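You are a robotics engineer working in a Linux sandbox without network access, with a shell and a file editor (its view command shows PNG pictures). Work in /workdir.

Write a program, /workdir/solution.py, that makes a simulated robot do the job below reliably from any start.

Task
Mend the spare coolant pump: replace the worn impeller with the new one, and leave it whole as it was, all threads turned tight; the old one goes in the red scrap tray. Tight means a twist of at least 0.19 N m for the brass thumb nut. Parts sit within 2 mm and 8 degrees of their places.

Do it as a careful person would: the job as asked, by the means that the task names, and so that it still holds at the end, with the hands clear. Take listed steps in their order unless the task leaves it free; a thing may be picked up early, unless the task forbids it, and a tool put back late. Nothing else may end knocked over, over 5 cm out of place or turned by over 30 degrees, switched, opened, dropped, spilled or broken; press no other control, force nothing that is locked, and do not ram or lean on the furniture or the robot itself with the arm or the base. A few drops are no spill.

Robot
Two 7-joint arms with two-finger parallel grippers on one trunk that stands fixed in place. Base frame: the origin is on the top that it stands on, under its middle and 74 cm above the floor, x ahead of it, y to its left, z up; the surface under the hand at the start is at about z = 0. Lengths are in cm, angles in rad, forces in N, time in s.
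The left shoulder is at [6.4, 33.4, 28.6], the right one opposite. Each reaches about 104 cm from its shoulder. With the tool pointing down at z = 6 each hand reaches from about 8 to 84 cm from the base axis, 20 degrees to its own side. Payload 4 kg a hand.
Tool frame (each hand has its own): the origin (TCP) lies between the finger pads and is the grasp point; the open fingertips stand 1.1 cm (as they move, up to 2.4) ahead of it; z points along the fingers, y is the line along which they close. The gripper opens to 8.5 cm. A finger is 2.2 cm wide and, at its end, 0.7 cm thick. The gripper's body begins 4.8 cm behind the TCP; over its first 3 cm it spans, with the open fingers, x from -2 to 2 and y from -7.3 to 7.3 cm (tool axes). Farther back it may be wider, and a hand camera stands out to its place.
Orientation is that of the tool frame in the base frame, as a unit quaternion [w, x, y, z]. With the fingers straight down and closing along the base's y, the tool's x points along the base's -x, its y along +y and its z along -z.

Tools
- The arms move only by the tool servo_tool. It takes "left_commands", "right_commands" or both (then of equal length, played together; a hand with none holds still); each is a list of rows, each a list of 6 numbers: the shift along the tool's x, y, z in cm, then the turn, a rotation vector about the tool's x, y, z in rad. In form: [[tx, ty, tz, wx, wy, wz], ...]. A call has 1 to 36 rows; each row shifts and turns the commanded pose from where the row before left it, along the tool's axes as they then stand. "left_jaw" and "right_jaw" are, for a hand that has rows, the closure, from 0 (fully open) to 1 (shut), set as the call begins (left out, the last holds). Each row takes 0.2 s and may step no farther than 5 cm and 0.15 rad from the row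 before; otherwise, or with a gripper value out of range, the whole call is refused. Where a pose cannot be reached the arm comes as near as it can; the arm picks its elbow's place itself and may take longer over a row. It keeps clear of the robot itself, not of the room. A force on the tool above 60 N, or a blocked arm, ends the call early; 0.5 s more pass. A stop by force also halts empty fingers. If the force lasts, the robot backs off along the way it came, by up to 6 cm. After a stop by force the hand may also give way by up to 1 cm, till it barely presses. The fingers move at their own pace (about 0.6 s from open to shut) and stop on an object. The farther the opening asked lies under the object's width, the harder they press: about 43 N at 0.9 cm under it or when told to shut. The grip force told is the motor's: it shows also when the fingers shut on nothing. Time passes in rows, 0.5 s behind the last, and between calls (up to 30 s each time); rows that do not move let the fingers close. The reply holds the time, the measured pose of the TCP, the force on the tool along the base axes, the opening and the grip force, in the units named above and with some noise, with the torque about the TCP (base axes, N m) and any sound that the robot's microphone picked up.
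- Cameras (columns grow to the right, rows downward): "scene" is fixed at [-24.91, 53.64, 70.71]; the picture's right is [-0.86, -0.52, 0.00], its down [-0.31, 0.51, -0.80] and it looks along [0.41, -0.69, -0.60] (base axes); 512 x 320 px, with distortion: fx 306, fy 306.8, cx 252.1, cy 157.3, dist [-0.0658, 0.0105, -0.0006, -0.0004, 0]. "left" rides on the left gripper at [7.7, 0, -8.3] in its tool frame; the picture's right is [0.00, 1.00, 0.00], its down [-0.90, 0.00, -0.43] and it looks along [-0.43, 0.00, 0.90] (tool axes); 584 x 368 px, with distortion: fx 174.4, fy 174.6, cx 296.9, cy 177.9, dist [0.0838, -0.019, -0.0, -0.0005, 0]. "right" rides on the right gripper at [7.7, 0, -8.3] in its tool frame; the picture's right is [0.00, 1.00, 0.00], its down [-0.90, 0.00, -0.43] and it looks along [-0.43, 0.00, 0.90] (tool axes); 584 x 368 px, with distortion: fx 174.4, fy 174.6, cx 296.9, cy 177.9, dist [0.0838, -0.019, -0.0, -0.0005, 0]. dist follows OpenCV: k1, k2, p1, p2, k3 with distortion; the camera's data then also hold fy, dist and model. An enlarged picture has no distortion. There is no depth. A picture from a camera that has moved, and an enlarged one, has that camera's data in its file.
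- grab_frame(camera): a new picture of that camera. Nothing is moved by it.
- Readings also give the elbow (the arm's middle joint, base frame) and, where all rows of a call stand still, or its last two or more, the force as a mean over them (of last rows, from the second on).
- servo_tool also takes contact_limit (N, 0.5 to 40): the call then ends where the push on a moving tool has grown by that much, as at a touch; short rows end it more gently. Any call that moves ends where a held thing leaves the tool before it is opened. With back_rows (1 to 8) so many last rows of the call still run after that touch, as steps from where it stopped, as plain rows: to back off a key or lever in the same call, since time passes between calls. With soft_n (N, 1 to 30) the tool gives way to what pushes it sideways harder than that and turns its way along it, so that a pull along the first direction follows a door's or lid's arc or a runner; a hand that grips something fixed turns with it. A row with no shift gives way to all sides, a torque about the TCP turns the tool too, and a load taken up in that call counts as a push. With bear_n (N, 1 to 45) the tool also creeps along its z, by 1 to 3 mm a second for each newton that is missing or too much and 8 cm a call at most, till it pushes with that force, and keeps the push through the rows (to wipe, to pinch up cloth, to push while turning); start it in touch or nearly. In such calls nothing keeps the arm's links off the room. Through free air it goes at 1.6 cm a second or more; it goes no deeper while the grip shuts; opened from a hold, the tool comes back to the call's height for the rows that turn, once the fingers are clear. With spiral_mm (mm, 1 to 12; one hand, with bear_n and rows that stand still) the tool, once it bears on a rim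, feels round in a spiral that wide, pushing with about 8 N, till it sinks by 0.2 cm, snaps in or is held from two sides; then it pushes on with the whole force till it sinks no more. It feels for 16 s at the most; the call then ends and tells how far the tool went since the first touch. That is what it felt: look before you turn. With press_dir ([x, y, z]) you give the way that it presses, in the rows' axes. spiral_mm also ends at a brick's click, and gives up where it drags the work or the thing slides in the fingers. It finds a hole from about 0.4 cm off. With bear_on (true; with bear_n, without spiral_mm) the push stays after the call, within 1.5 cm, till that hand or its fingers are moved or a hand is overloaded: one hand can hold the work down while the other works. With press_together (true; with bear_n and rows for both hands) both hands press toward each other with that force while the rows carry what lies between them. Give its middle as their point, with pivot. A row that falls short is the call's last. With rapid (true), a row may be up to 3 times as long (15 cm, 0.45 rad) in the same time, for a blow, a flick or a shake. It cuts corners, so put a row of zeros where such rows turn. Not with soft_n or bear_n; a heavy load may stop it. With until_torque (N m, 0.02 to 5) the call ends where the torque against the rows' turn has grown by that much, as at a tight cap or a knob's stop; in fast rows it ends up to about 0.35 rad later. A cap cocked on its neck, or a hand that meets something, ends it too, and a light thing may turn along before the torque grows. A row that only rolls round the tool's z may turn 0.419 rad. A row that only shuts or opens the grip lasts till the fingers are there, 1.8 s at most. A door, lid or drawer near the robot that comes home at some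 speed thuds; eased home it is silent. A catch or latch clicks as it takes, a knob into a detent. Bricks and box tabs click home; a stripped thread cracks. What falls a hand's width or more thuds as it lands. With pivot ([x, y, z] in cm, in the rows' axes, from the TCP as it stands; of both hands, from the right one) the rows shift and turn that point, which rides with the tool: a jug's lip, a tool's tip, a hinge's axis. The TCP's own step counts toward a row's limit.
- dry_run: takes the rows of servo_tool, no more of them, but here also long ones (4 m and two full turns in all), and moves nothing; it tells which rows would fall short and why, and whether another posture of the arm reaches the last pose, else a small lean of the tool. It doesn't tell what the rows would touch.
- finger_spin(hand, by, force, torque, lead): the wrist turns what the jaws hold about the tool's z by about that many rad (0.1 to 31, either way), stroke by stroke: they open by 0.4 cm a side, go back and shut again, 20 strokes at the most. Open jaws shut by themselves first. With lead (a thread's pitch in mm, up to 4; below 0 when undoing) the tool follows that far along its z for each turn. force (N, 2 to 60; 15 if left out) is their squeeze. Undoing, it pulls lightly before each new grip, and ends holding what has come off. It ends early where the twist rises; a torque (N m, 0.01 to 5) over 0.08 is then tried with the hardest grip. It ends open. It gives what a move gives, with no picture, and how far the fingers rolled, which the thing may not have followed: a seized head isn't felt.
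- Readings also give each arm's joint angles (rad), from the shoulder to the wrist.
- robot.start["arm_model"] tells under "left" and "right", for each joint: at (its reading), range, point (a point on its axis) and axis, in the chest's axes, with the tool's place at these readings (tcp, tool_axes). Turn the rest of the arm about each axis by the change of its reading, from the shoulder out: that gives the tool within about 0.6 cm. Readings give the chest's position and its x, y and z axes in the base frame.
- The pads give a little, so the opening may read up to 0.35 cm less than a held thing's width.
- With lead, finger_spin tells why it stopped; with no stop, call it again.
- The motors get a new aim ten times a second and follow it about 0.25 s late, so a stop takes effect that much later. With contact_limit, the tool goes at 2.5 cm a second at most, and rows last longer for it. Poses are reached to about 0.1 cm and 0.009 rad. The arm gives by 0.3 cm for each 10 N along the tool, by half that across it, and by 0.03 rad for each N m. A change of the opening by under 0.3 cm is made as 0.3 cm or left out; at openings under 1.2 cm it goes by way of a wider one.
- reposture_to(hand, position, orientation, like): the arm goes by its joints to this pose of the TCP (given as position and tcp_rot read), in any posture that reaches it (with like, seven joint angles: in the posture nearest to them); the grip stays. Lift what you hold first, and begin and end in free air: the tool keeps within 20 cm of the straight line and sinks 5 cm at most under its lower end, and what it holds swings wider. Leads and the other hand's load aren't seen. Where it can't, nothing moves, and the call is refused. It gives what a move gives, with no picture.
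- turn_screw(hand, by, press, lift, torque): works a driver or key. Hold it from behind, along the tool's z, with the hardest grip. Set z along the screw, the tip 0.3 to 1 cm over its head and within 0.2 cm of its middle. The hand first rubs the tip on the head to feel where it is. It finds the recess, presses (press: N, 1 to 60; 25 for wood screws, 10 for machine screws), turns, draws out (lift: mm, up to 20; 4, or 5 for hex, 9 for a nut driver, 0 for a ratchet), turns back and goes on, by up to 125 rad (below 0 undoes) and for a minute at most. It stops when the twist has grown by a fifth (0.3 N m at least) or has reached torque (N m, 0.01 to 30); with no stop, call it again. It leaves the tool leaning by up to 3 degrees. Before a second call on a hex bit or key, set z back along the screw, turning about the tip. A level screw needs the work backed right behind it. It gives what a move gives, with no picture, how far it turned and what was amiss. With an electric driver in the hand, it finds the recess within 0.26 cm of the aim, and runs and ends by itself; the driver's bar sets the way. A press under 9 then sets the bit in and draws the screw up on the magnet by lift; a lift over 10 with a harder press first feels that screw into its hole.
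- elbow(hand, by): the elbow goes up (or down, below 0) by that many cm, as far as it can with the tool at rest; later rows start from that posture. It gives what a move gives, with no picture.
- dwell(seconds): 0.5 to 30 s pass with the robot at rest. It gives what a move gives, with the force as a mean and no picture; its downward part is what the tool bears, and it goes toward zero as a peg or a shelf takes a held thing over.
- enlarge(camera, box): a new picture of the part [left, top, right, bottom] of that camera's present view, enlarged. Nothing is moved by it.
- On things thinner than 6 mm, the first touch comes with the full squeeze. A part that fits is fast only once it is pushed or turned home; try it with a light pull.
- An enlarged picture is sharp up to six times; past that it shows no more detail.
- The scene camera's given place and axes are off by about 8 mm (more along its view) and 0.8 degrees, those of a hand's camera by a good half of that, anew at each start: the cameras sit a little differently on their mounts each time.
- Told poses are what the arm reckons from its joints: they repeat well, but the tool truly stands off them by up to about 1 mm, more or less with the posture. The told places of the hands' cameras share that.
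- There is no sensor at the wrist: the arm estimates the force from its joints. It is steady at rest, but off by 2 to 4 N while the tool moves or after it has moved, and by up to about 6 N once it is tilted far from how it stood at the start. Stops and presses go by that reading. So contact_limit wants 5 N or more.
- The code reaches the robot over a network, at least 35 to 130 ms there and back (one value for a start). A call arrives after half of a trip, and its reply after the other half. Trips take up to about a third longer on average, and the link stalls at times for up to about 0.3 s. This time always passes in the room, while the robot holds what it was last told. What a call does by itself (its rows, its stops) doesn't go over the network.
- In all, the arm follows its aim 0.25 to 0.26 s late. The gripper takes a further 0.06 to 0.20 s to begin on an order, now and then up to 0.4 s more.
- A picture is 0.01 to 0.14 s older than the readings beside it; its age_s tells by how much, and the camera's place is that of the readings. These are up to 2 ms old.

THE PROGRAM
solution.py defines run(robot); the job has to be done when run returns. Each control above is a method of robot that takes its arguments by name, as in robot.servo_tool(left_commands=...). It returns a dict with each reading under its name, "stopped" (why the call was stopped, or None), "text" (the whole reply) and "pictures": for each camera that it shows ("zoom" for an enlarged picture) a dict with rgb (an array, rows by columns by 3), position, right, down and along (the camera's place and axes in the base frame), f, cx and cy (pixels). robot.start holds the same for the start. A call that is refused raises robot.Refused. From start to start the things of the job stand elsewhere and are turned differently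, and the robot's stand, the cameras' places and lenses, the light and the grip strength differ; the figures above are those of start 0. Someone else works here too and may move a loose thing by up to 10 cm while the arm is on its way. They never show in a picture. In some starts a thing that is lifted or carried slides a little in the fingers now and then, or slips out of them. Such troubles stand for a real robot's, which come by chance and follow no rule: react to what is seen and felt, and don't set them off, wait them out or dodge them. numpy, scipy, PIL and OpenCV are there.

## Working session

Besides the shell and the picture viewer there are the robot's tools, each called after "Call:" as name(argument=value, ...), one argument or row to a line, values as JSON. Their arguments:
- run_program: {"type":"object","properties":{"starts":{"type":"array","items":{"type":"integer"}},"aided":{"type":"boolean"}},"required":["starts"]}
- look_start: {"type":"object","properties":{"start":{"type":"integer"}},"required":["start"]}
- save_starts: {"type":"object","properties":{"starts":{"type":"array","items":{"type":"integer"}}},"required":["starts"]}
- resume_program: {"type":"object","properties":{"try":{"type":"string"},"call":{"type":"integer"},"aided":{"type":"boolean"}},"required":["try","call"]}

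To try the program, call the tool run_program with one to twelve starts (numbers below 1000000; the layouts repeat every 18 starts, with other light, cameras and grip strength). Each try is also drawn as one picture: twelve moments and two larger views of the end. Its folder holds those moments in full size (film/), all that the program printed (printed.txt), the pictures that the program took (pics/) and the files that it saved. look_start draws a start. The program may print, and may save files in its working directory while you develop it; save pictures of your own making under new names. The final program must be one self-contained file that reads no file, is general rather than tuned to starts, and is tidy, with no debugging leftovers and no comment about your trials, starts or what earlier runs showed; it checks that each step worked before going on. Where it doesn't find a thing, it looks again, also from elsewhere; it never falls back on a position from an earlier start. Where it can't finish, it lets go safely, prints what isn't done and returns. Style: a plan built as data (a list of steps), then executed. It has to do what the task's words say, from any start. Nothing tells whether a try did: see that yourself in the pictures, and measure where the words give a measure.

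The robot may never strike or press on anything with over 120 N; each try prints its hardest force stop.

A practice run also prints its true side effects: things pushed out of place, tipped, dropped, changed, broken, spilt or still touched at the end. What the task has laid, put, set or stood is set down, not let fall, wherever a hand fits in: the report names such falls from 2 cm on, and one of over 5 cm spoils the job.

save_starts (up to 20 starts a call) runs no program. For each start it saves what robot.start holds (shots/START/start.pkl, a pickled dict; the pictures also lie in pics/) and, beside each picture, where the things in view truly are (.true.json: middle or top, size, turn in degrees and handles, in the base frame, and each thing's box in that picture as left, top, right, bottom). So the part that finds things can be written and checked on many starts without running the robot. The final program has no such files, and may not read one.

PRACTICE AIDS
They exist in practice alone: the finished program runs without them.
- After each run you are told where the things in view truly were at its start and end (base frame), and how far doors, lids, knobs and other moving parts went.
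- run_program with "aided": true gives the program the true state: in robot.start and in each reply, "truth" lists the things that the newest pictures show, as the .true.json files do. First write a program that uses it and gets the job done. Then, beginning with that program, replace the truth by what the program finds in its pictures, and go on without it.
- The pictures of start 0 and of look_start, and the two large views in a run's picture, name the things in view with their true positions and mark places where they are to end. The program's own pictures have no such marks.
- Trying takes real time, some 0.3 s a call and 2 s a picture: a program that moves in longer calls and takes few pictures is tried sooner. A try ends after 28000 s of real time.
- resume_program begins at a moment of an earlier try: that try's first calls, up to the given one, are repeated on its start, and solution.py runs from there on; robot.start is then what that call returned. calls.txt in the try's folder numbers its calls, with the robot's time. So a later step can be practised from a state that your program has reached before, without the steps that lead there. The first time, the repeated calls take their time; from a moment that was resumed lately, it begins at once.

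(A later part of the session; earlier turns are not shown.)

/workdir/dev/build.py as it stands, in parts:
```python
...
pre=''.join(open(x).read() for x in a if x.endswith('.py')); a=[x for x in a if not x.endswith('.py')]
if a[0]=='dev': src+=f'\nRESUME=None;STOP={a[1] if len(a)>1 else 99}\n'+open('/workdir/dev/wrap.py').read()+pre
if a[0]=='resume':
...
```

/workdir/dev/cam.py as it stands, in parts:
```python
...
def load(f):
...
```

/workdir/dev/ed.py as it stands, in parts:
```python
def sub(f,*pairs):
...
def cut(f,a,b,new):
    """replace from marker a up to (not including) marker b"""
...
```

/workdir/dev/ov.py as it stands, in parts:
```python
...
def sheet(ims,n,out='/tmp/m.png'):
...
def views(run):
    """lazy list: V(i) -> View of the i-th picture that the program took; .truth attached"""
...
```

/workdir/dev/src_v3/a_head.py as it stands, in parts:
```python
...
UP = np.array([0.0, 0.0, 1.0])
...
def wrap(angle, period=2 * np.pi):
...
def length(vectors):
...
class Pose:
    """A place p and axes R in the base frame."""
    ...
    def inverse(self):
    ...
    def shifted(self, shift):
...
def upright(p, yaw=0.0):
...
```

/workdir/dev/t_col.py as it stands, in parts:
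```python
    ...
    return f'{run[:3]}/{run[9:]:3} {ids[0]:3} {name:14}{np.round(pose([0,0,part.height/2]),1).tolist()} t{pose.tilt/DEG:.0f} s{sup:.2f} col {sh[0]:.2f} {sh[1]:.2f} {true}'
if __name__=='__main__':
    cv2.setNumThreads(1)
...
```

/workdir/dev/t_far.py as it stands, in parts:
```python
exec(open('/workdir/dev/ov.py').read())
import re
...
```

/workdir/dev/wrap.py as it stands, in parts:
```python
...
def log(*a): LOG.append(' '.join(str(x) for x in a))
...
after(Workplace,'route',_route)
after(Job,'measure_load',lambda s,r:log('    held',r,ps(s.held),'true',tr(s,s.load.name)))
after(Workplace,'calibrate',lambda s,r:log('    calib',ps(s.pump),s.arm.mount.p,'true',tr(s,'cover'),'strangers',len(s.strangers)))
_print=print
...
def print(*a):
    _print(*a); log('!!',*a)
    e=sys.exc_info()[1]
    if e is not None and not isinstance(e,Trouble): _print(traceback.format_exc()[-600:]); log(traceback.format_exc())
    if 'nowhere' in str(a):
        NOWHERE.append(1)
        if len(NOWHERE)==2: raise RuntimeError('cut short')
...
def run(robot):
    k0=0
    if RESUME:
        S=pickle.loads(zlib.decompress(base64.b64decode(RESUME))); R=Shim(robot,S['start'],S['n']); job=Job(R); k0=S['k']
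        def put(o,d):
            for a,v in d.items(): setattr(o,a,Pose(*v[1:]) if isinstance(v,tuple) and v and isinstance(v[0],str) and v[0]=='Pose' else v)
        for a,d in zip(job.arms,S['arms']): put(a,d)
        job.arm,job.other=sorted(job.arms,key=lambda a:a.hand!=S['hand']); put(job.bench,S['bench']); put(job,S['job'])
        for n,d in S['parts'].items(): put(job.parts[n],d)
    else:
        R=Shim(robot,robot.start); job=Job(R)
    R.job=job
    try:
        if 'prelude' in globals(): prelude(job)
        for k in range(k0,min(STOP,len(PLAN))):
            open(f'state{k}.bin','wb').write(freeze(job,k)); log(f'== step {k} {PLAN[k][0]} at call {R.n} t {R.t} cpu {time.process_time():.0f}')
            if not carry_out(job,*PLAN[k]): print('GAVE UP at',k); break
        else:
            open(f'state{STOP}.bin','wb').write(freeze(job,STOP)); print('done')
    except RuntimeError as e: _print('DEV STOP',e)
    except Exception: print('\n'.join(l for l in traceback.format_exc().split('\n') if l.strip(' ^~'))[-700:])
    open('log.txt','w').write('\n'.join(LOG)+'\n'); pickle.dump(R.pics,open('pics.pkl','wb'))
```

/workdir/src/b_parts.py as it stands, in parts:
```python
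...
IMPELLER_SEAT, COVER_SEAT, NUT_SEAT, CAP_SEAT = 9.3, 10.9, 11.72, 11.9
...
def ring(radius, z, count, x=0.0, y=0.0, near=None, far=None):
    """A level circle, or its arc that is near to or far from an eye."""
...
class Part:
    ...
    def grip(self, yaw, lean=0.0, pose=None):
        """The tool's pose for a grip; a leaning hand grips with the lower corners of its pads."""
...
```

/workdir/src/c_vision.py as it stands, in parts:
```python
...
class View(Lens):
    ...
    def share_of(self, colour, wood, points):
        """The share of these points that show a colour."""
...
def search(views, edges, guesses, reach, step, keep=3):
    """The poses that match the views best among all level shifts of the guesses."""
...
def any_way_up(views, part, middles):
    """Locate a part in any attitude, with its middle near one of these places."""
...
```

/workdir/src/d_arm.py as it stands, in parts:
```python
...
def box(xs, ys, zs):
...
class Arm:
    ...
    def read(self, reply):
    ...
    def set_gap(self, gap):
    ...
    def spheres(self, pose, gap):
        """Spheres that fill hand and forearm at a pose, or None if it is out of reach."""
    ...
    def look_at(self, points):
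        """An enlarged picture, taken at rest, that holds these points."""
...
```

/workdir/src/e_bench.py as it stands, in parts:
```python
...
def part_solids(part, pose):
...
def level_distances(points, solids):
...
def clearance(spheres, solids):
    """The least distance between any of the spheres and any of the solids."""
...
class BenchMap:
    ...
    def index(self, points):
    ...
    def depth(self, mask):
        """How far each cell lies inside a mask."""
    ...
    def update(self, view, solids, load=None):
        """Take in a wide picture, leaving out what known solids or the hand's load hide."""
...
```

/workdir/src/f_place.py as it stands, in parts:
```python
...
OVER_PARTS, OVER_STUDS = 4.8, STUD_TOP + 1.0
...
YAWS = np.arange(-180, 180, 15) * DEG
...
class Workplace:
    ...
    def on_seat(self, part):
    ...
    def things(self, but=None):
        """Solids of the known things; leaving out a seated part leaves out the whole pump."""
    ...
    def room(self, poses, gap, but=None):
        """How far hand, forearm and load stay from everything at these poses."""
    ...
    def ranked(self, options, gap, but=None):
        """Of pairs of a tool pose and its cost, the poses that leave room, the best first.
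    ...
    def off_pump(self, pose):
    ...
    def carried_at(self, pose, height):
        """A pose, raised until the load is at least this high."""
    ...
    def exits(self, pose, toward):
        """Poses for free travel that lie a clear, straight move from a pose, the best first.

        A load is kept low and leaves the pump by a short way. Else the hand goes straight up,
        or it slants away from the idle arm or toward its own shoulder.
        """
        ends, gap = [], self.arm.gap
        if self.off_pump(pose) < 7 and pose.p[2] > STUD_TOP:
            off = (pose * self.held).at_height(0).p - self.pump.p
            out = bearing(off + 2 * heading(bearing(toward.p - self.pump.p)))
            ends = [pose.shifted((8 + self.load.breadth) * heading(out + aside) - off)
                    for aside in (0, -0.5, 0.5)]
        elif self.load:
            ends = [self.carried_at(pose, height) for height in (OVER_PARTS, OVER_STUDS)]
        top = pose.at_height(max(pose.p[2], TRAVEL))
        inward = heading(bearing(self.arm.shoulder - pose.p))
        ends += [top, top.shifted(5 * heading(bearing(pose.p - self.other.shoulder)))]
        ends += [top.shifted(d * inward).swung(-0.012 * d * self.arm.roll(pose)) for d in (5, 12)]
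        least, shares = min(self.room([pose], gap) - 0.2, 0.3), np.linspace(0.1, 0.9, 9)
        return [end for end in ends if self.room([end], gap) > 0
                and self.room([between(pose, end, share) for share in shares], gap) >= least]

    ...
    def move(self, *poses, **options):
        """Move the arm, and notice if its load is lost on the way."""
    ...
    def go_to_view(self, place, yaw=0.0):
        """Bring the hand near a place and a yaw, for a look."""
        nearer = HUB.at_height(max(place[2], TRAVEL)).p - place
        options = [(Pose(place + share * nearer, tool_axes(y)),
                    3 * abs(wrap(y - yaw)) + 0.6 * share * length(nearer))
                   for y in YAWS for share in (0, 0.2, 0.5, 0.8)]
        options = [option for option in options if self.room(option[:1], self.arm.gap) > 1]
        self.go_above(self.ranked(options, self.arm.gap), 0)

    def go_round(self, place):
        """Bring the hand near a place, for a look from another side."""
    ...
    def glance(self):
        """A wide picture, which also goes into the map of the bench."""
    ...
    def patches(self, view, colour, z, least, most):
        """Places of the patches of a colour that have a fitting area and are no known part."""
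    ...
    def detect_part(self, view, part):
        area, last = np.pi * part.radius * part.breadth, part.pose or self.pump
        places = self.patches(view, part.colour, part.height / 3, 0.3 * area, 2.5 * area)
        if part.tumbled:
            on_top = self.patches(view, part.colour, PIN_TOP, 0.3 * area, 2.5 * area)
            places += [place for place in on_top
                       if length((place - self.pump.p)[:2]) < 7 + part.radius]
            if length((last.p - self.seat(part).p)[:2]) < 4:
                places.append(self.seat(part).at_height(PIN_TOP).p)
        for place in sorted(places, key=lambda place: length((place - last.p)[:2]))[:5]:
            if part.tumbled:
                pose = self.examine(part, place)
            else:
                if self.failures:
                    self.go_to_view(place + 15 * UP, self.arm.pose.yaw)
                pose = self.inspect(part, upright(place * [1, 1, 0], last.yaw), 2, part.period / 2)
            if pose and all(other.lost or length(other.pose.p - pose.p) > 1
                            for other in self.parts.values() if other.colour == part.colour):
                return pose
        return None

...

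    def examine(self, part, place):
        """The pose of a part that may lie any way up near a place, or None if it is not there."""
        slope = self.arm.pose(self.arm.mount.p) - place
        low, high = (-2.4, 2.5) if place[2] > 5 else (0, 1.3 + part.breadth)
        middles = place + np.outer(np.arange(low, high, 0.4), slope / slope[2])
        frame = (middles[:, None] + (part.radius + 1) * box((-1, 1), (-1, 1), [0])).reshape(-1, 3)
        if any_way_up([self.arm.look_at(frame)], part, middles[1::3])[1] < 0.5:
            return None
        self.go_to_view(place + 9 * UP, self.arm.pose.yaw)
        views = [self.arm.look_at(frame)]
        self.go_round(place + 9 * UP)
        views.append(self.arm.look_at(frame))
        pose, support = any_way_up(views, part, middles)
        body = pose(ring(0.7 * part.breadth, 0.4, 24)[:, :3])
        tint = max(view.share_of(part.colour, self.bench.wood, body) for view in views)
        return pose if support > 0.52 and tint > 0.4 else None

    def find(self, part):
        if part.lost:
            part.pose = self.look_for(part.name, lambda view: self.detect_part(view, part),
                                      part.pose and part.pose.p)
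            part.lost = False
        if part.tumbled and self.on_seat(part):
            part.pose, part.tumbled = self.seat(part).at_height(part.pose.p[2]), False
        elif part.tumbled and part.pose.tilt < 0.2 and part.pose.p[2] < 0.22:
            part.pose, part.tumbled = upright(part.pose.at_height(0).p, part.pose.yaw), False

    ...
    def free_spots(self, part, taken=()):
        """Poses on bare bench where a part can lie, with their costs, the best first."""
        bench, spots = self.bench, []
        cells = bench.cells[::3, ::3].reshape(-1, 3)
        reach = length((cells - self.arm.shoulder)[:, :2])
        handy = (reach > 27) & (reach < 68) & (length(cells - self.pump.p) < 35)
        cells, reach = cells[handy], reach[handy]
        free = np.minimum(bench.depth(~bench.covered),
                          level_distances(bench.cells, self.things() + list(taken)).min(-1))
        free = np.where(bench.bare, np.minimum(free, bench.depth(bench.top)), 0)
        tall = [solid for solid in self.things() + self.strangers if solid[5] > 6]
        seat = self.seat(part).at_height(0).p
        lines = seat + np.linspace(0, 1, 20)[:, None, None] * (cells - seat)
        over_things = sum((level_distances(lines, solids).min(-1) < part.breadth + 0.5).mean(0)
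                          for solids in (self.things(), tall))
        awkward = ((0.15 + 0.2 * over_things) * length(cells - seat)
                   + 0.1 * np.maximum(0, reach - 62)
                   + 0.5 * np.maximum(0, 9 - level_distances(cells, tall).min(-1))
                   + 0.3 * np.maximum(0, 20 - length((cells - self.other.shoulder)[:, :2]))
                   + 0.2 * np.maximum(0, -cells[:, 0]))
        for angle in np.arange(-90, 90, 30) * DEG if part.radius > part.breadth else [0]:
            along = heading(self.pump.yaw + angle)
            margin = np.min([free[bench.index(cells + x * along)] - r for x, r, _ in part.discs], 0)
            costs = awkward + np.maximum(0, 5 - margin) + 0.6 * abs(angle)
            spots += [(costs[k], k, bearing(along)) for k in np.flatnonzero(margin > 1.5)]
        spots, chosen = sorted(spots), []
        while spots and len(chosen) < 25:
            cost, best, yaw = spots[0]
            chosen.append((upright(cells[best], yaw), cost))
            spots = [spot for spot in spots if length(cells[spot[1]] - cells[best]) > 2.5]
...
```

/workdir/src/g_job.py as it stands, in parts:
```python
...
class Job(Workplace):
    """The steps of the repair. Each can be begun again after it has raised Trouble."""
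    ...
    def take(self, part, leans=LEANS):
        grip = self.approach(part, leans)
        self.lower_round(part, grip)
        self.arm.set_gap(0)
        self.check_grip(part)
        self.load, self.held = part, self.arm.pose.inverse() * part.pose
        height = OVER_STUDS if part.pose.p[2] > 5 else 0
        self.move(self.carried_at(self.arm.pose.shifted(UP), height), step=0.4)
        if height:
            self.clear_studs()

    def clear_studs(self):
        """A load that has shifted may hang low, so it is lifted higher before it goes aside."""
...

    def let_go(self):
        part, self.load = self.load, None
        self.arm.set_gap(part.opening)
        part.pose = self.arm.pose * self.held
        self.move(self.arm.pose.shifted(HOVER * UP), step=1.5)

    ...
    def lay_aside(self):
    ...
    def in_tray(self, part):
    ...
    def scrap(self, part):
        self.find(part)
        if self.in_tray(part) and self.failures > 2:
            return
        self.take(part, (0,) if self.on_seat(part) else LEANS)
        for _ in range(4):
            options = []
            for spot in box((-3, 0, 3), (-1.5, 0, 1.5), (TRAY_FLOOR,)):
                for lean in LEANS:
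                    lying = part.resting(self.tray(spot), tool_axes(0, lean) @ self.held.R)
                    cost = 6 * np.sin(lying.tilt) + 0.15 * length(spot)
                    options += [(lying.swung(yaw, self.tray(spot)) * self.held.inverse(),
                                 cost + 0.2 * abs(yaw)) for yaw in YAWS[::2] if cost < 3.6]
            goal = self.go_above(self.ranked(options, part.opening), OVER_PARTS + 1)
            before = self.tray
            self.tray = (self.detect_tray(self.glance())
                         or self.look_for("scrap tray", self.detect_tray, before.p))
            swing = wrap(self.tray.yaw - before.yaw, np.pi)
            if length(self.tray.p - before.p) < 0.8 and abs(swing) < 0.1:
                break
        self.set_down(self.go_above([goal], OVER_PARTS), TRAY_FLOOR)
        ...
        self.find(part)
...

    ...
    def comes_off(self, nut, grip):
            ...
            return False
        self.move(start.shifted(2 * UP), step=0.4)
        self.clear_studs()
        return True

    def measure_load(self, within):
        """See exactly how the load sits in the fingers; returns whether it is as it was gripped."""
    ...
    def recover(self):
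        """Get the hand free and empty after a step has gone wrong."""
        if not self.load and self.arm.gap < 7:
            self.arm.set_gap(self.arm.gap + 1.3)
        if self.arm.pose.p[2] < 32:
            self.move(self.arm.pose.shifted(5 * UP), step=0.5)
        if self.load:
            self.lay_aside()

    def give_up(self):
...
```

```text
truly, at the end (base frame, cm): new impeller middle [18.2, 22.9, 1.3], turned 50.0 degrees; pump cover middle [1.5, 16.4, 1.8], turned 90.0 degrees; brass thumb nut middle [25.4, -1.5, 0.8], turned 134.0 degrees; brass thumb nut middle [24.0, 16.5, 0.8], turned 47.0 degrees; worn impeller middle [13.8, 5.0, 10.6], turned 90.0 degrees; red scrap tray top [20.3, -15.5, 0.4], turned 93.0 degrees; red scrap tray middle [20.3, -15.5, 1.5], turned 93.0 degrees
^^^
TypeError: <lambda>() takes 2 positional arguments but 3 were given

unscrew the far nut: <lambda>() takes 2 positional arguments but 3 were given
me] for name in names))
    ~~~~~~^^^^^^^^^^^^^^^^^^^^^^^^^^^^^^^^^^^^^^^^^^^
  File "solution.py", line 1432, in unscrew
    if left < 0 and self.comes_off(nut, grip):
                    ~~~~~~~~~~~~~~^^^^^^^^^^^
  File "solution.py", line 1447, in comes_off
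    self.clear_studs()
    ~~~~~~~~~~~~~~~~^^
  File "solution.py", line 1268, in clear_studs
    if not self.measure_load(0.4):
           ~~~~~~~~~~~~~~~~~^^^^^
  File "solution.py", line 1666, in g
    r=f(s,*a,**k); fn(s,r,*a); return r
                   ~~^^^^^^^^
TypeError: <lambda>() takes 2 positional arguments but 3 were given

lift off the cover: <lambda>() takes 2 positional arguments but 3 were given
   ~~~~~~^^^^^^^^^^^^^^^^^^^^^^^^^^^^^^^^^^^^^^^^^^^
  File "solution.py", line 1323, in put_on_bench
    self.take(part, (0,) if self.on_seat(part) else LEANS)
    ~~~~~~~~~^^^^^^^^^^^^^^^^^^^^^^^^^^^^^^^^^^^^^^^^^^^^^
  File "solution.py", line 1264, in take
    self.clear_studs()
    ~~~~~~~~~~~~~~~~^^
  File "solution.py", line 1268, in clear_studs
    if not self.measure_load(0.4):
           ~~~~~~~~~~~~~~~~~^^^^^
  File "solution.py", line 1666, in g
    r=f(s,*a,**k); fn(s,r,*a); return r
                   ~~^^^^^^^^
TypeError: <lambda>() takes 2 positional arguments but 3 were given

pull off the shaft cap: <lambda>() takes 2 positional arguments but 3 were given
   ~~~~~~^^^^^^^^^^^^^^^^^^^^^^^^^^^^^^^^^^^^^^^^^^^
  File "solution.py", line 1323, in put_on_bench
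    self.take(part, (0,) if self.on_seat(part) else LEANS)
    ~~~~~~~~~^^^^^^^^^^^^^^^^^^^^^^^^^^^^^^^^^^^^^^^^^^^^^
  File "solution.py", line 1264, in take
    self.clear_studs()
    ~~~~~~~~~~~~~~~~^^
  File "solution.py", line 1268, in clear_studs
    if not self.measure_load(0.4):
           ~~~~~~~~~~~~~~~~~^^^^^
  File "solution.py", line 1666, in g
    r=f(s,*a,**k); fn(s,r,*a); return r
                   ~~^^^^^^^^
TypeError: <lambda>() takes 2 positional arguments but 3 were given

pull off the shaft cap: the cap slipped out of the fingers
pull off the shaft cap: the fingers did not close on the cap
pull off the shaft cap: the arm finds no way there
pull off the shaft cap: the arm finds no way there
pull off the shaft cap: the arm finds no way there
pull off the shaft cap: the arm finds no way there
pull off the shaft cap: the arm finds no way there
GAVE UP at 7

start 123: the program ran to its end; ended at 675 s after 352 calls; force stops 0; side effects: pump impeller is still touched; picture: runs/038_start123/film.png
truly, at the start (base frame, cm): new impeller middle [22.6, 28.1, 1.3], turned 41.0 degrees; pump cover middle [13.8, 15.0, 12.7], turned 90.0 degrees; brass thumb nut middle [13.8, 9.2, 12.5], turned 90.0 degrees; brass thumb nut middle [13.8, 20.8, 12.5], turned 90.0 degrees; red scrap tray top [17.1, -10.3, 0.4], turned 112.0 degrees; red scrap tray middle [17.1, -10.3, 1.5], turned 112.0 degrees
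truly, at the end (base frame, cm): new impeller middle [13.8, 15.0, 15.6], turned 90.0 degrees; pump cover middle [-9.0, -10.4, 1.8], turned -30.0 degrees; white shaft cap middle [27.1, 8.9, 0.7], turned 120.0 degrees; brass thumb nut middle [24.1, 4.5, 0.8], turned 73.0 degrees; brass thumb nut middle [27.1, 22.4, 0.8], turned 55.0 degrees; worn impeller middle [17.4, -10.1, 1.7], turned 15.0 degrees; red scrap tray top [17.1, -10.3, 0.4], turned 112.0 degrees; red scrap tray middle [17.1, -10.3, 1.5], turned 112.0 degrees; leaflet middle [-16.5, 34.4, 13.3], turned 104.0 degrees
File "solution.py", line 1511, in fit
    self.insert(part, part.seat[2])
    ~~~~~~~~~~~^^^^^^^^^^^^^^^^^^^^
  File "solution.py", line 1474, in insert
    if not self.measure_load(0.18 + 0.05 * self.failures):
           ~~~~~~~~~~~~~~~~~^^^^^^^^^^^^^^^^^^^^^^^^^^^^^
  File "solution.py", line 1666, in g
    r=f(s,*a,**k); fn(s,r,*a); return r
                   ~~^^^^^^^^
TypeError: <lambda>() takes 2 positional arguments but 3 were given

fit the new impeller: <lambda>() takes 2 positional arguments but 3 were given
File "solution.py", line 1615, in carry_out
    action(job, *(job.parts[name] for name in names))
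    ~~~~~~^^^^^^^^^^^^^^^^^^^^^^^^^^^^^^^^^^^^^^^^^^^
  File "solution.py", line 1511, in fit
    self.insert(part, part.seat[2])
    ~~~~~~~~~~~^^^^^^^^^^^^^^^^^^^^
  File "solution.py", line 1474, in insert
    if not self.measure_load(0.18 + 0.05 * self.failures):
           ~~~~~~~~~~~~~~~~~^^^^^^^^^^^^^^^^^^^^^^^^^^^^^
  File "solution.py", line 1666, in g
    r=f(s,*a,**k); fn(s,r,*a); return r
                   ~~^^^^^^^^
TypeError: <lambda>() takes 2 positional arguments but 3 were given

fit the new impeller: <lambda>() takes 2 positional arguments but 3 were given
File "solution.py", line 1615, in carry_out
    action(job, *(job.parts[name] for name in names))
    ~~~~~~^^^^^^^^^^^^^^^^^^^^^^^^^^^^^^^^^^^^^^^^^^^
  File "solution.py", line 1511, in fit
    self.insert(part, part.seat[2])
    ~~~~~~~~~~~^^^^^^^^^^^^^^^^^^^^
  File "solution.py", line 1474, in insert
    if not self.measure_load(0.18 + 0.05 * self.failures):
           ~~~~~~~~~~~~~~~~~^^^^^^^^^^^^^^^^^^^^^^^^^^^^^
  File "solution.py", line 1666, in g
    r=f(s,*a,**k); fn(s,r,*a); return r
                   ~~^^^^^^^^
TypeError: <lambda>() takes 2 positional arguments but 3 were given

fit the new impeller: <lambda>() takes 2 positional arguments but 3 were given
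File "solution.py", line 1615, in carry_out
    action(job, *(job.parts[name] for name in names))
    ~~~~~~^^^^^^^^^^^^^^^^^^^^^^^^^^^^^^^^^^^^^^^^^^^
  File "solution.py", line 1511, in fit
    self.insert(part, part.seat[2])
    ~~~~~~~~~~~^^^^^^^^^^^^^^^^^^^^
  File "solution.py", line 1474, in insert
    if not self.measure_load(0.18 + 0.05 * self.failures):
           ~~~~~~~~~~~~~~~~~^^^^^^^^^^^^^^^^^^^^^^^^^^^^^
  File "solution.py", line 1666, in g
    r=f(s,*a,**k); fn(s,r,*a); return r
                   ~~^^^^^^^^
TypeError: <lambda>() takes 2 positional arguments but 3 were given

GAVE UP at 9
```

```bash
cd /workdir && python3 - <<'E'
p='/workdir/dev/wrap.py'; s=open(p).read()
s=s.replace("        r=f(s,*a,**k); fn(s,r,*a); return r\n","        r=f(s,*a,**k)\n        try: fn(s,r,*a)\n        except Exception as e: log('HOOK',name,e)\n        return r\n")
s=s.replace("lambda s,r:log('    held'","lambda s,r,*a:log('    held'")
s=s.replace("_print(traceback.format_exc()[-600:]); log(traceback.format_exc())","log(traceback.format_exc()); raise RuntimeError('bug, see log')")
s=s.replace("    except Exception: print('\\n'.join(l for l in traceback.format_exc().split('\\n') if l.strip(' ^~'))[-700:])","    except Exception: log(traceback.format_exc()); _print('CRASH, see log')")
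open(p,'w').write(s)
E
grep -c 'see log' dev/wrap.py; python3 dev/build.py dev
grep -v '^  File\|^    self\|^Trace\|^TypeE\|\^\^\|^    if\|^    r=\|^    action\|^$' runs/038_start116/log.txt > /tmp/l116; grep -v ' pic[0-9]*$' /tmp/l116 | sed -E 's/stopped in row ([0-9]+) \((left|right) hand\): /S\1 /; s/ +/ /g; s/servo //; s/true \[\]//' | sed -n '/lambda/,$p' | grep -v ' any 1' | cut -c1-120 | head -48
```

```text
2
!! unscrew the near nut: <lambda>() takes 2 positional arguments but 3 were given
 #75 t158.5 l 10 [11.23 -4.26 21.64] y38.0 t0.3 F [ 0.3 0.9 -1.2] g 0.0 32 e68 ['heard: thud', 'S9 the held thing left t
!! unscrew the near nut: the near nut slipped out of the fingers
 #76 t159.7 l 1 [11.22 -4.27 21.64] y38.0 t0.3 F [ 0. 0.9 -1.2] g 1.28 0 e68 
 #77 t162.4 l 11 [11.23 -4.23 26.58] y38.0 t0.3 F [ 0.4 1.9 -0.6] g 1.28 0 e69 
 #79 t164.8 l 8 [12.99 -3.48 26.95] y-0.1 t0.3 F [-1.4 0. 0.5] g 1.28 0 e70 
 #84 t170.4 l 4 [11.25 -4.12 21.77] y0.0 t0.2 F [ 0. 0.3 -1. ] g 1.28 0 e69 
 #88 t175.4 l 15 [11.23 -4.17 21.74] y-90.0 t0.1 F [-3.3 -0.1 0.4] g 1.28 0 e69 
 any 2 near nut [11.04 -4.02 11.19] t24 sup 0.44
 examine near nut [11.22 -4.19 12.8 ] -> None 
 #92 t197.6 l 15 [11.26 -4.42 26.99] y-179.9 t0.1 F [ 2.1 1.7 -0.9] g 1.28 0 e70 
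 #97 t202.8 l 2 [11.18 -4.15 21.77] y-179.8 t0.2 F [ 2.2 -0.8 1.2] g 1.28 0 e69 
 #101 t208.2 l 17 [11.18 -4.18 21.73] y-75.3 t0.0 F [ 0.2 -0.4 -0.7] g 1.28 0 e69 
 any 2 near nut [11.41 -4.08 11.23] t22 sup 0.38
 examine near nut [11.22 -4.19 12.8 ] -> None 
 #105 t228.3 l 8 [11.13 13.71 26.98] y-105.0 t0.0 F [0.2 1.8 0.6] g 1.28 0 e69 
 #110 t234.6 l 8 [12.97 -3.37 21.74] y-104.8 t0.3 F [ 0.3 1.1 -0.4] g 1.28 0 e69 
 #114 t239.9 l 17 [11.18 -4.21 21.78] y-0.1 t0.2 F [ 0.6 -0.5 0.6] g 1.28 0 e68 
 any 2 near nut [11.11 -4.12 11.43] t25 sup 0.34
 examine near nut [11.22 -4.19 12.8 ] -> None 
 #120 t262.2 l 6 [10.47 2.69 15.19] y-15.1 t0.3 F [ 0.4 -0.4 0. ] g 1.28 0 e69 
 #124 t267.5 l 17 [10.52 2.73 15.21] y-105.2 t0.3 F [0.9 1.2 0.7] g 1.28 0 e69 
 any 2 near nut [2.9 4.18 3.05] t91 sup 0.42
 examine near nut [0.92 5.22 0.5 ] -> None 
 #128 t280.1 l 7 [11.19 -9.29 26.95] y-105.1 t0.2 F [0.9 2.6 1. ] g 1.28 0 e68 
 examine near nut [11.22 -4.19 12.8 ] -> None 
 #135 t289.8 l 11 [ 35.22 -15.76 15.21] y-105.1 t0.2 F [ 0.4 -0.7 0.7] g 1.28 0 e58 
 #139 t295.1 l 17 [ 35.26 -15.82 15.17] y-14.8 t0.2 F [-1.7 -0.4 0.2] g 1.28 0 e55 
 any 2 near nut [ 46.39 -30.58 2.84] t70 sup 0.32
 examine near nut [ 50.32 -31.6 0.5 ] -> None 
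 examine near nut [ 57.76 -23.71 0.5 ] -> None 
 examine near nut [ 63. -15.44 0.5 ] -> None 
 #147 t314.8 l 12 [22.01 -4.03 42.03] y0.1 t0.2 F [0.9 0.2 0.5] g 1.28 0 e68 
 #152 t321.5 l 9 [11.19 -4.23 21.74] y15.1 t0.3 F [ 0.3 0.2 -0.5] g 1.28 0 e66 
 #156 t326.5 l 15 [11.15 -4.23 21.83] y-75.0 t0.3 F [-2. 1.9 -1.2] g 1.28 0 e69 
 any 2 near nut [10.83 -4.11 10.84] t24 sup 0.41
 examine near nut [11.22 -4.19 12.8 ] -> None 
 examine near nut [ 45.36 -32.18 0.5 ] -> None 
 examine near nut [ 45.72 -42.78 0.5 ] -> None 
 #164 t354.6 l 13 [ 19.97 -17.52 35.91] y0.0 t0.2 F [-1.1 -0.1 1.1] g 1.28 0 e62 
 examine near nut [11.22 -4.19 12.8 ] -> None 
 #169 t361.7 l 10 [20.08 8. 35.98] y-0.1 t0.3 F [-0.7 -1.1 -0.1] g 1.28 0 e70 
 #174 t368.4 l 9 [11.2 -4.17 21.73] y-0.1 t0.3 F [-0.2 0. 0. ] g 1.28 0 e67 
 #178 t373.4 l 15 [11.2 -4.15 21.74] y-90.0 t0.2 F [-1. -0.2 1.1] g 1.28 0 e69 
 any 2 near nut [11.03 -4.07 11.21] t23 sup 0.38
 examine near nut [11.22 -4.19 12.8 ] -> None 
 #182 t394.6 l 8 [14. -7.9 39.98] y-119.7 t0.4 F [ 0. -0.3 1.1] g 1.28 0 e69 
 #187 t401.3 l 8 [11.23 -4.23 21.75] y-119.7 t0.1 F [-0.5 -0.6 1.3] g 1.28 0 e69 
```

```bash
cd /workdir && grep -E '#(106|122|126|129) ' runs/038_start116/log.txt; grep -v '^  File\|^    self\|^Trace\|^TypeE\|\^\^\|^    if\|^    r=\|^    action\|^$' runs/038_start122/log.txt | sed -E 's/stopped in row ([0-9]+) \((left|right) hand\): /S\1 /; s/ +/ /g; s/servo //; s/true \[\]//' | grep -B4 -A22 -m1 'cap slipped' | cut -c1-130
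```

```text
  #106 grab_frame pic22
  #122 enlarge pic27
  #126 enlarge pic28
  #129 grab_frame pic29
 carry cap 24 (-0,0,19) (4,-8,19) (5,-12,5) rows 9
 #149 t349.0 r 13 [25.49 10.46 7.43] y0.1 t0.5 F [ 0.6 -1.2 0.1] g 1.56 48 e62 
 #150 grab_frame pic23
 #151 t350.4 r 26 [25.5 10.49 6.54] y0.1 t0.4 F [ 0.4 -1.5 1.4] g 0.0 39 e61 ['S5 the held thing left the tool; the commanded pose
!! pull off the shaft cap: the cap slipped out of the fingers
 #152 t351.4 r 1 [25.49 10.48 6.52] y0.1 t0.4 F [ 0.4 -1.1 1.7] g 1.28 0 e61 ['heard: thud, thud']
 #153 t354.0 r 10 [25.47 10.44 11.54] y0.1 t0.5 F [-1. 0.2 -1. ] g 1.28 0 e63 
 #155 t356.1 r 6 [25.53 10.5 27. ] y15.1 t0.3 F [ 0.3 0.6 -0.5] g 1.28 0 e67 
 #156 grab_frame pic24
 #158 enlarge pic25
 any 1 cap [18.51 10.68 0.26] t5 sup 0.56
 #160 t361.1 r 7 [19.36 4.93 15.22] y14.9 t0.1 F [-1.8 1.2 1.1] g 1.28 0 e67 
 #162 enlarge pic26
 #164 t366.5 r 17 [19.34 4.86 15.21] y105.2 t0.3 F [ 0.5 0.3 -0.2] g 1.28 0 e67 
 #166 enlarge pic27
 any 2 cap [18.92 10.7 1.12] t15 sup 0.48
 examine cap [18.73 9.81 0.47] -> None 
 #168 enlarge pic28
 any 1 cap [19.02 -0.09 1.34] t89 sup 0.64
 #170 t380.3 r 13 [18.45 -1.37 9.41] y150.0 t0.4 F [0.8 2.8 2.3] g 1.28 0 e66 
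 #172 enlarge pic29
 #174 t386.4 r 20 [18.76 -1.05 11.84] y60.2 t0.3 F [ 1.3 1.8 -0.5] g 1.28 0 e68 
 #176 enlarge pic30
 any 2 cap [19.2 -0.18 2.02] t150 sup 0.46
 examine cap [18.46 -1.37 0.47] -> None 
 #178 enlarge pic31
 any 1 cap [39.41 2.68 2.18] t92 sup 0.21
```

```bash
cd /workdir && cat > /tmp/a.py <<'E'
exec(open('/workdir/dev/ov.py').read())
ims=[]
for run,i in (('116',22),('116',27),('116',28),('122',23),('122',24),('122',26)):
    im=cv2.resize(views('038_start'+run)(i).rgb,(440,277)); cv2.putText(im,f'{run} {i}',(3,14),0,.45,(0,255,255),1); ims.append(im)
sheet(ims,3)
E
python3 /tmp/a.py; grep -B9 -m1 'did not close' runs/038_start122/log.txt | grep -v ' pic[0-9]*$'| sed -E 's/ +/ /g' | cut -c1-130
```

```text
 #314 t651.7 servo r 6 [ 6.83 4.54 21.82] y90.0 t0.1 F [0.4 1.5 1.1] g 1.28 0 e69 
 #318 t657.4 servo r 17 [ 6.91 4.53 21.8 ] y-14.9 t0.1 F [-0.5 -0.1 -0.1] g 1.28 0 e69 
 any 2 cap [ 4.95 3.43 10.43] t91 sup 0.53
 examine cap [ 6.89 4.52 12.8 ] -> [ 4.95 3.43 10.43] t91 b-90 true []
 #322 t679.3 servo r 6 [ 4.92 3.55 17.01] y0.3 t0.3 F [1.4 0.6 0.8] g 2.88 0 e69 
 #323 t681.7 servo r 9 [ 4.96 3.49 12.98] y0.3 t0.3 F [0.7 1.5 0. ] g 2.88 0 e68 
 #324 t682.9 servo r 1 [ 4.91 3.54 13.12] y0.3 t0.3 F [ 0.8 1.4 -0.4] g 0.0 40 e68 
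!! pull off the shaft cap: the fingers did not close on the cap
```

View /tmp/m.png

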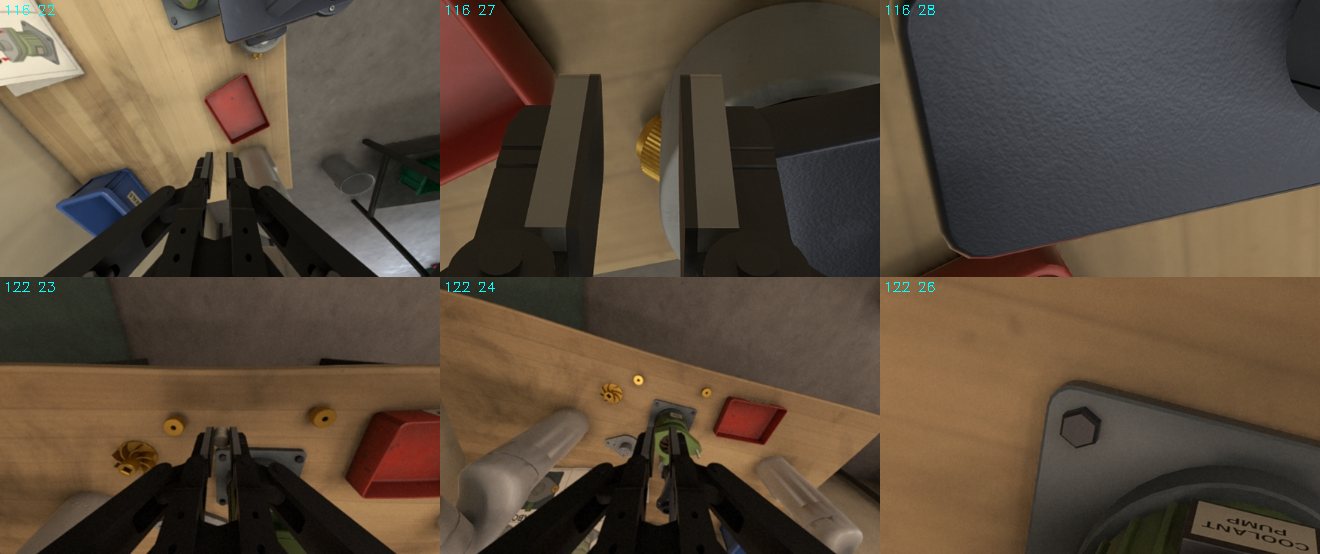

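```bash
cd /workdir && cat > /tmp/e.py <<'E'
exec(open('/workdir/dev/ed.py').read())
cut('g_job.py','        height = OVER_STUDS if part.pose.p[2] > 5 else 0','    def let_go','''        self.lift()

    def lift(self):
        """Lift the load free. One that has shifted may hang low over the studs, and goes higher."""
        on_pump = self.off_pump(self.arm.pose) < 9 and self.arm.pose.p[2] > IMPELLER_SEAT
        self.move(self.carried_at(self.arm.pose.shifted(UP), on_pump * OVER_STUDS), step=0.4)
        if on_pump and not self.measure_load(0.4):
            self.move(self.arm.pose.shifted((self.load.height - self.load.hold) * UP), step=0.3)

''')
sub('g_job.py','''        self.move(start.shifted(2 * UP), step=0.4)
        self.clear_studs()
''','''        self.lift()
''','''        if not self.load and self.arm.gap < 7:
            self.arm.set_gap(self.arm.gap + 1.3)
        if self.arm.pose.p[2] < 32:
            self.move(self.arm.pose.shifted(5 * UP), step=0.5)
        if self.load:
            self.lay_aside()
''','''        if self.load:
            self.lift()
            self.lay_aside()
        elif self.arm.pose.p[2] < 32:
            self.arm.set_gap(self.arm.gap + 1.3)
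            self.move(self.arm.pose.shifted(5 * UP), step=0.5)
''','self.in_tray(part) and self.failures > 2','self.in_tray(part) and self.failures > 5')
cut('f_place.py','    def examine(self','    def find(self','''    def examine(self, part, place):
        """The pose of a part that may lie any way up near a place, or None if it is not there."""
        def recognise(views, middles, least):
            pose, support = any_way_up(views, part, middles)
            body = pose(ring(0.7 * part.breadth, 0.4, 24)[:, :3])
            tint = max(view.share_of(part.colour, self.bench.wood, body) for view in views)
            return pose if support > least and tint > 0.3 else None

        slope = self.arm.pose(self.arm.mount.p) - place
        low, high = (-2.4, 2.5) if place[2] > 5 else (0, 1.3 + part.breadth)
        middles = place + np.outer(np.arange(low, high, 0.4), slope / slope[2])
        frame = (middles[:, None] + (part.radius + 1) * box((-1, 1), (-1, 1), [0])).reshape(-1, 3)
        if not recognise([self.arm.look_at(frame)], middles[1::3], 0.5):
            return None
        self.go_to_view(place + 9 * UP, self.arm.pose.yaw)
        views = [self.arm.look_at(frame)]
        self.go_round(place + 9 * UP)
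        views.append(self.arm.look_at(frame))
        common_colour = part.colour in ("white", "grey")
        return recognise(views, middles, 0.6 if common_colour else 0.52)

''')
sub('f_place.py','''        options = [option for option in options if self.room(option[:1], self.arm.gap) > 1]
''','''        options = [(pose, cost) for pose, cost in options if self.room([pose], self.arm.gap) > 1
                   and clearance(self.arm.spheres(pose, self.arm.gap), self.strangers) > 4]
''','''                   + 0.2 * np.maximum(0, -cells[:, 0]))
''','''                   + 0.2 * np.maximum(0, -cells[:, 0])
                   + 0.7 * np.maximum(0, 9 - from_edge[bench.index(cells)]) * (not part.period))
''','''        free = np.where(bench.bare, np.minimum(free, bench.depth(bench.top)), 0)
''','''        from_edge = bench.depth(bench.top)
        free = np.where(bench.bare, np.minimum(free, from_edge), 0)
''','''        """Poses on bare bench where a part can lie, with their costs, the best first."""
''','''        """Poses on bare bench where a part can lie, with their costs, the best first.

        A good one is near and roomy, and for a round part it is far from the bench's edge.
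        """
''')
E
python3 /tmp/e.py; python3 dev/lint.py | head -3; cat > dev/t_spots.py <<'E'
exec(open('/workdir/dev/ov.py').read())
import zlib
def thaw(run,k):
    S=pickle.loads(zlib.decompress(open(f'/workdir/runs/{run}/state{k}.bin','rb').read()))
    class R: start=S['start']; Refused=KeyError
    job=Job(R)
    def put(o,d):
        for a,v in d.items(): setattr(o,a,Pose(*v[1:]) if isinstance(v,tuple) and v and isinstance(v[0],str) and v[0]=='Pose' else v)
    for a,d in zip(job.arms,S['arms']): put(a,d)
    job.arm,job.other=sorted(job.arms,key=lambda a:a.hand!=S['hand']); put(job.bench,S['bench']); put(job,S['job'])
    for n,d in S['parts'].items(): put(job.parts[n],d)
    return job
if __name__=='__main__':
  ims=[]
  for run,k in [(f'038_start{s}',4) for s in range(112,124)]+[(f'037_start{s}',1) for s in range(106,112)]:
    job=thaw(run,k); B=job.bench; cover=job.parts['cover']
    im=np.zeros(B.bare.shape+(3,),np.uint8); im[B.top]=(90,90,90); im[B.bare]=(190,160,110); im[B.covered&B.top]=(40,40,120)
    for sol,c in ((job.strangers,(120,40,120)),(job.things(),(40,140,40))):
        if sol: im[level_distances(B.cells,sol).min(-1)<0.2]=c
    for n,c in (('near nut',(255,255,0)),('far nut',(255,128,0)),('cover',(0,200,255)),('cap',(255,255,255))):
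        part=job.parts[n]; job.load=part
        kept=job.free_spots(cover)[:1] if part is not cover and job.on_seat(cover) else []
        sp=job.free_spots(part,part_solids(cover,kept[0][0]) if kept else [])
        opts={part.grip(y,0,s):(s,cost+.4*abs(y)) for s,cost in sp[:12] for y in YAWS[::2]}; job.held=part.grip(0,0,sp[0][0]).inverse()*upright(sp[0][0].p,np.pi/2)
        best=job.ranked([(g,v[1]) for g,v in opts.items()],part.opening)[0]; part.pose=opts[best][0]; job.load=None
        im[level_distances(B.cells,part_solids(part,part.pose)).min(-1)<0.2]=c
    im=np.ascontiguousarray(im[10:160,50:250][::-1,::-1]); cv2.putText(im,str(int(run[9:])%18),(3,14),0,.45,(0,255,255),1); ims.append(im)
  sheet(ims,6)
E
python3 dev/t_spots.py
```

```text
unused []
strainer_edges {'eye'}
pump_outline {'eye'}
```

View /tmp/m.png

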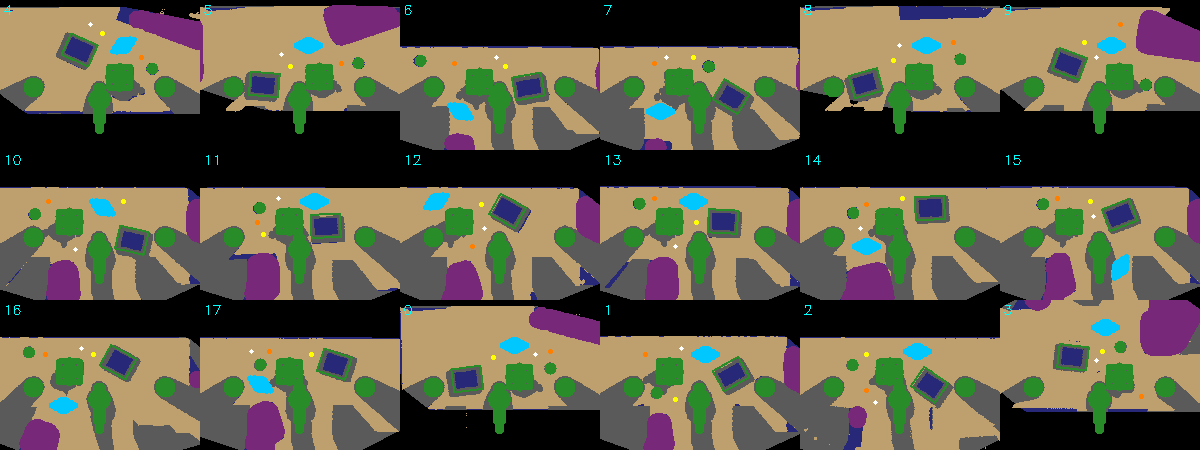

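```bash
cd /workdir && cat > /tmp/e.py <<'E'
exec(open('/workdir/dev/ed.py').read())
sub('f_place.py','''        places = self.patches(view, part.colour, part.height / 3, 0.3 * area, 2.5 * area)
''','''        from_wood = self.bench.depth(~self.bench.bare)
        places = [place for place
                  in self.patches(view, part.colour, part.height / 3, 0.3 * area, 2.5 * area)
                  if from_wood[self.bench.index(place)] < part.breadth + 3
                  or length(place - [self.pump.p, self.tray.p]).min() < 10]
''')
E
python3 /tmp/e.py; python3 dev/lint.py | head -3; python3 dev/build.py dev; cat > /tmp/a.py <<'E'
import runpy
G=runpy.run_path('/workdir/dev/t_spots.py'); globals().update(G)
job=thaw('038_start120',3); V=views('038_start120'); 
import re
L=open('/workdir/runs/038_start120/log.txt').read().split('== step 3')[1]; i=int(re.search(r'grab_frame pic(\d+)',L).group(1))
job.arm.look_at=lambda p:V(i+1); job.arm.look_wide=lambda:V(i)
print(job.detect_part(job.glance(),job.parts['new impeller']).p)
E
python3 /tmp/a.py; python3 dev/margins.py '038*' | grep 'closed\|tray\|impeller'| cut -c1-150
```

```text
unused []
strainer_edges {'eye'}
pump_outline {'eye'}
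[23.498 55.284  0.   ]
any2 new impeller 5 0.74(112) 0.79(115) 0.8(112) 0.8(118) 0.83(113)
any2 worn impeller 2 0.73(115) 0.74(115)
closed_pump_edges0 36 0.93(115) 0.93(115) 0.94(115) 0.96(112) 0.96(112) 0.96(112) 0.97(120)
closed_pump_edges2 84 0.78(115) 0.82(115) 0.82(115) 0.85(112) 0.85(115) 0.86(120) 0.87(115)
inspect new impeller 150 0.07(121) 0.18(118) 0.7(112) 0.7(114) 0.7(114) 0.71(112) 0.72(120)
inspect new impeller0 12 0.79(113) 0.8(112) 0.83(114) 0.84(120) 0.89(118) 0.89(123) 0.9(116)
inspect worn impeller 30 0.72(120) 0.73(119) 0.75(117) 0.76(121) 0.77(113) 0.78(112) 0.78(115)
tray_edges1 12 0.7(121) 0.71(123) 0.72(118) 0.74(119) 0.75(117) 0.78(120) 0.79(116)
tray_edges8 22 0.68(115) 0.75(113) 0.75(117) 0.76(121) 0.78(112) 0.78(114) 0.85(118)
```

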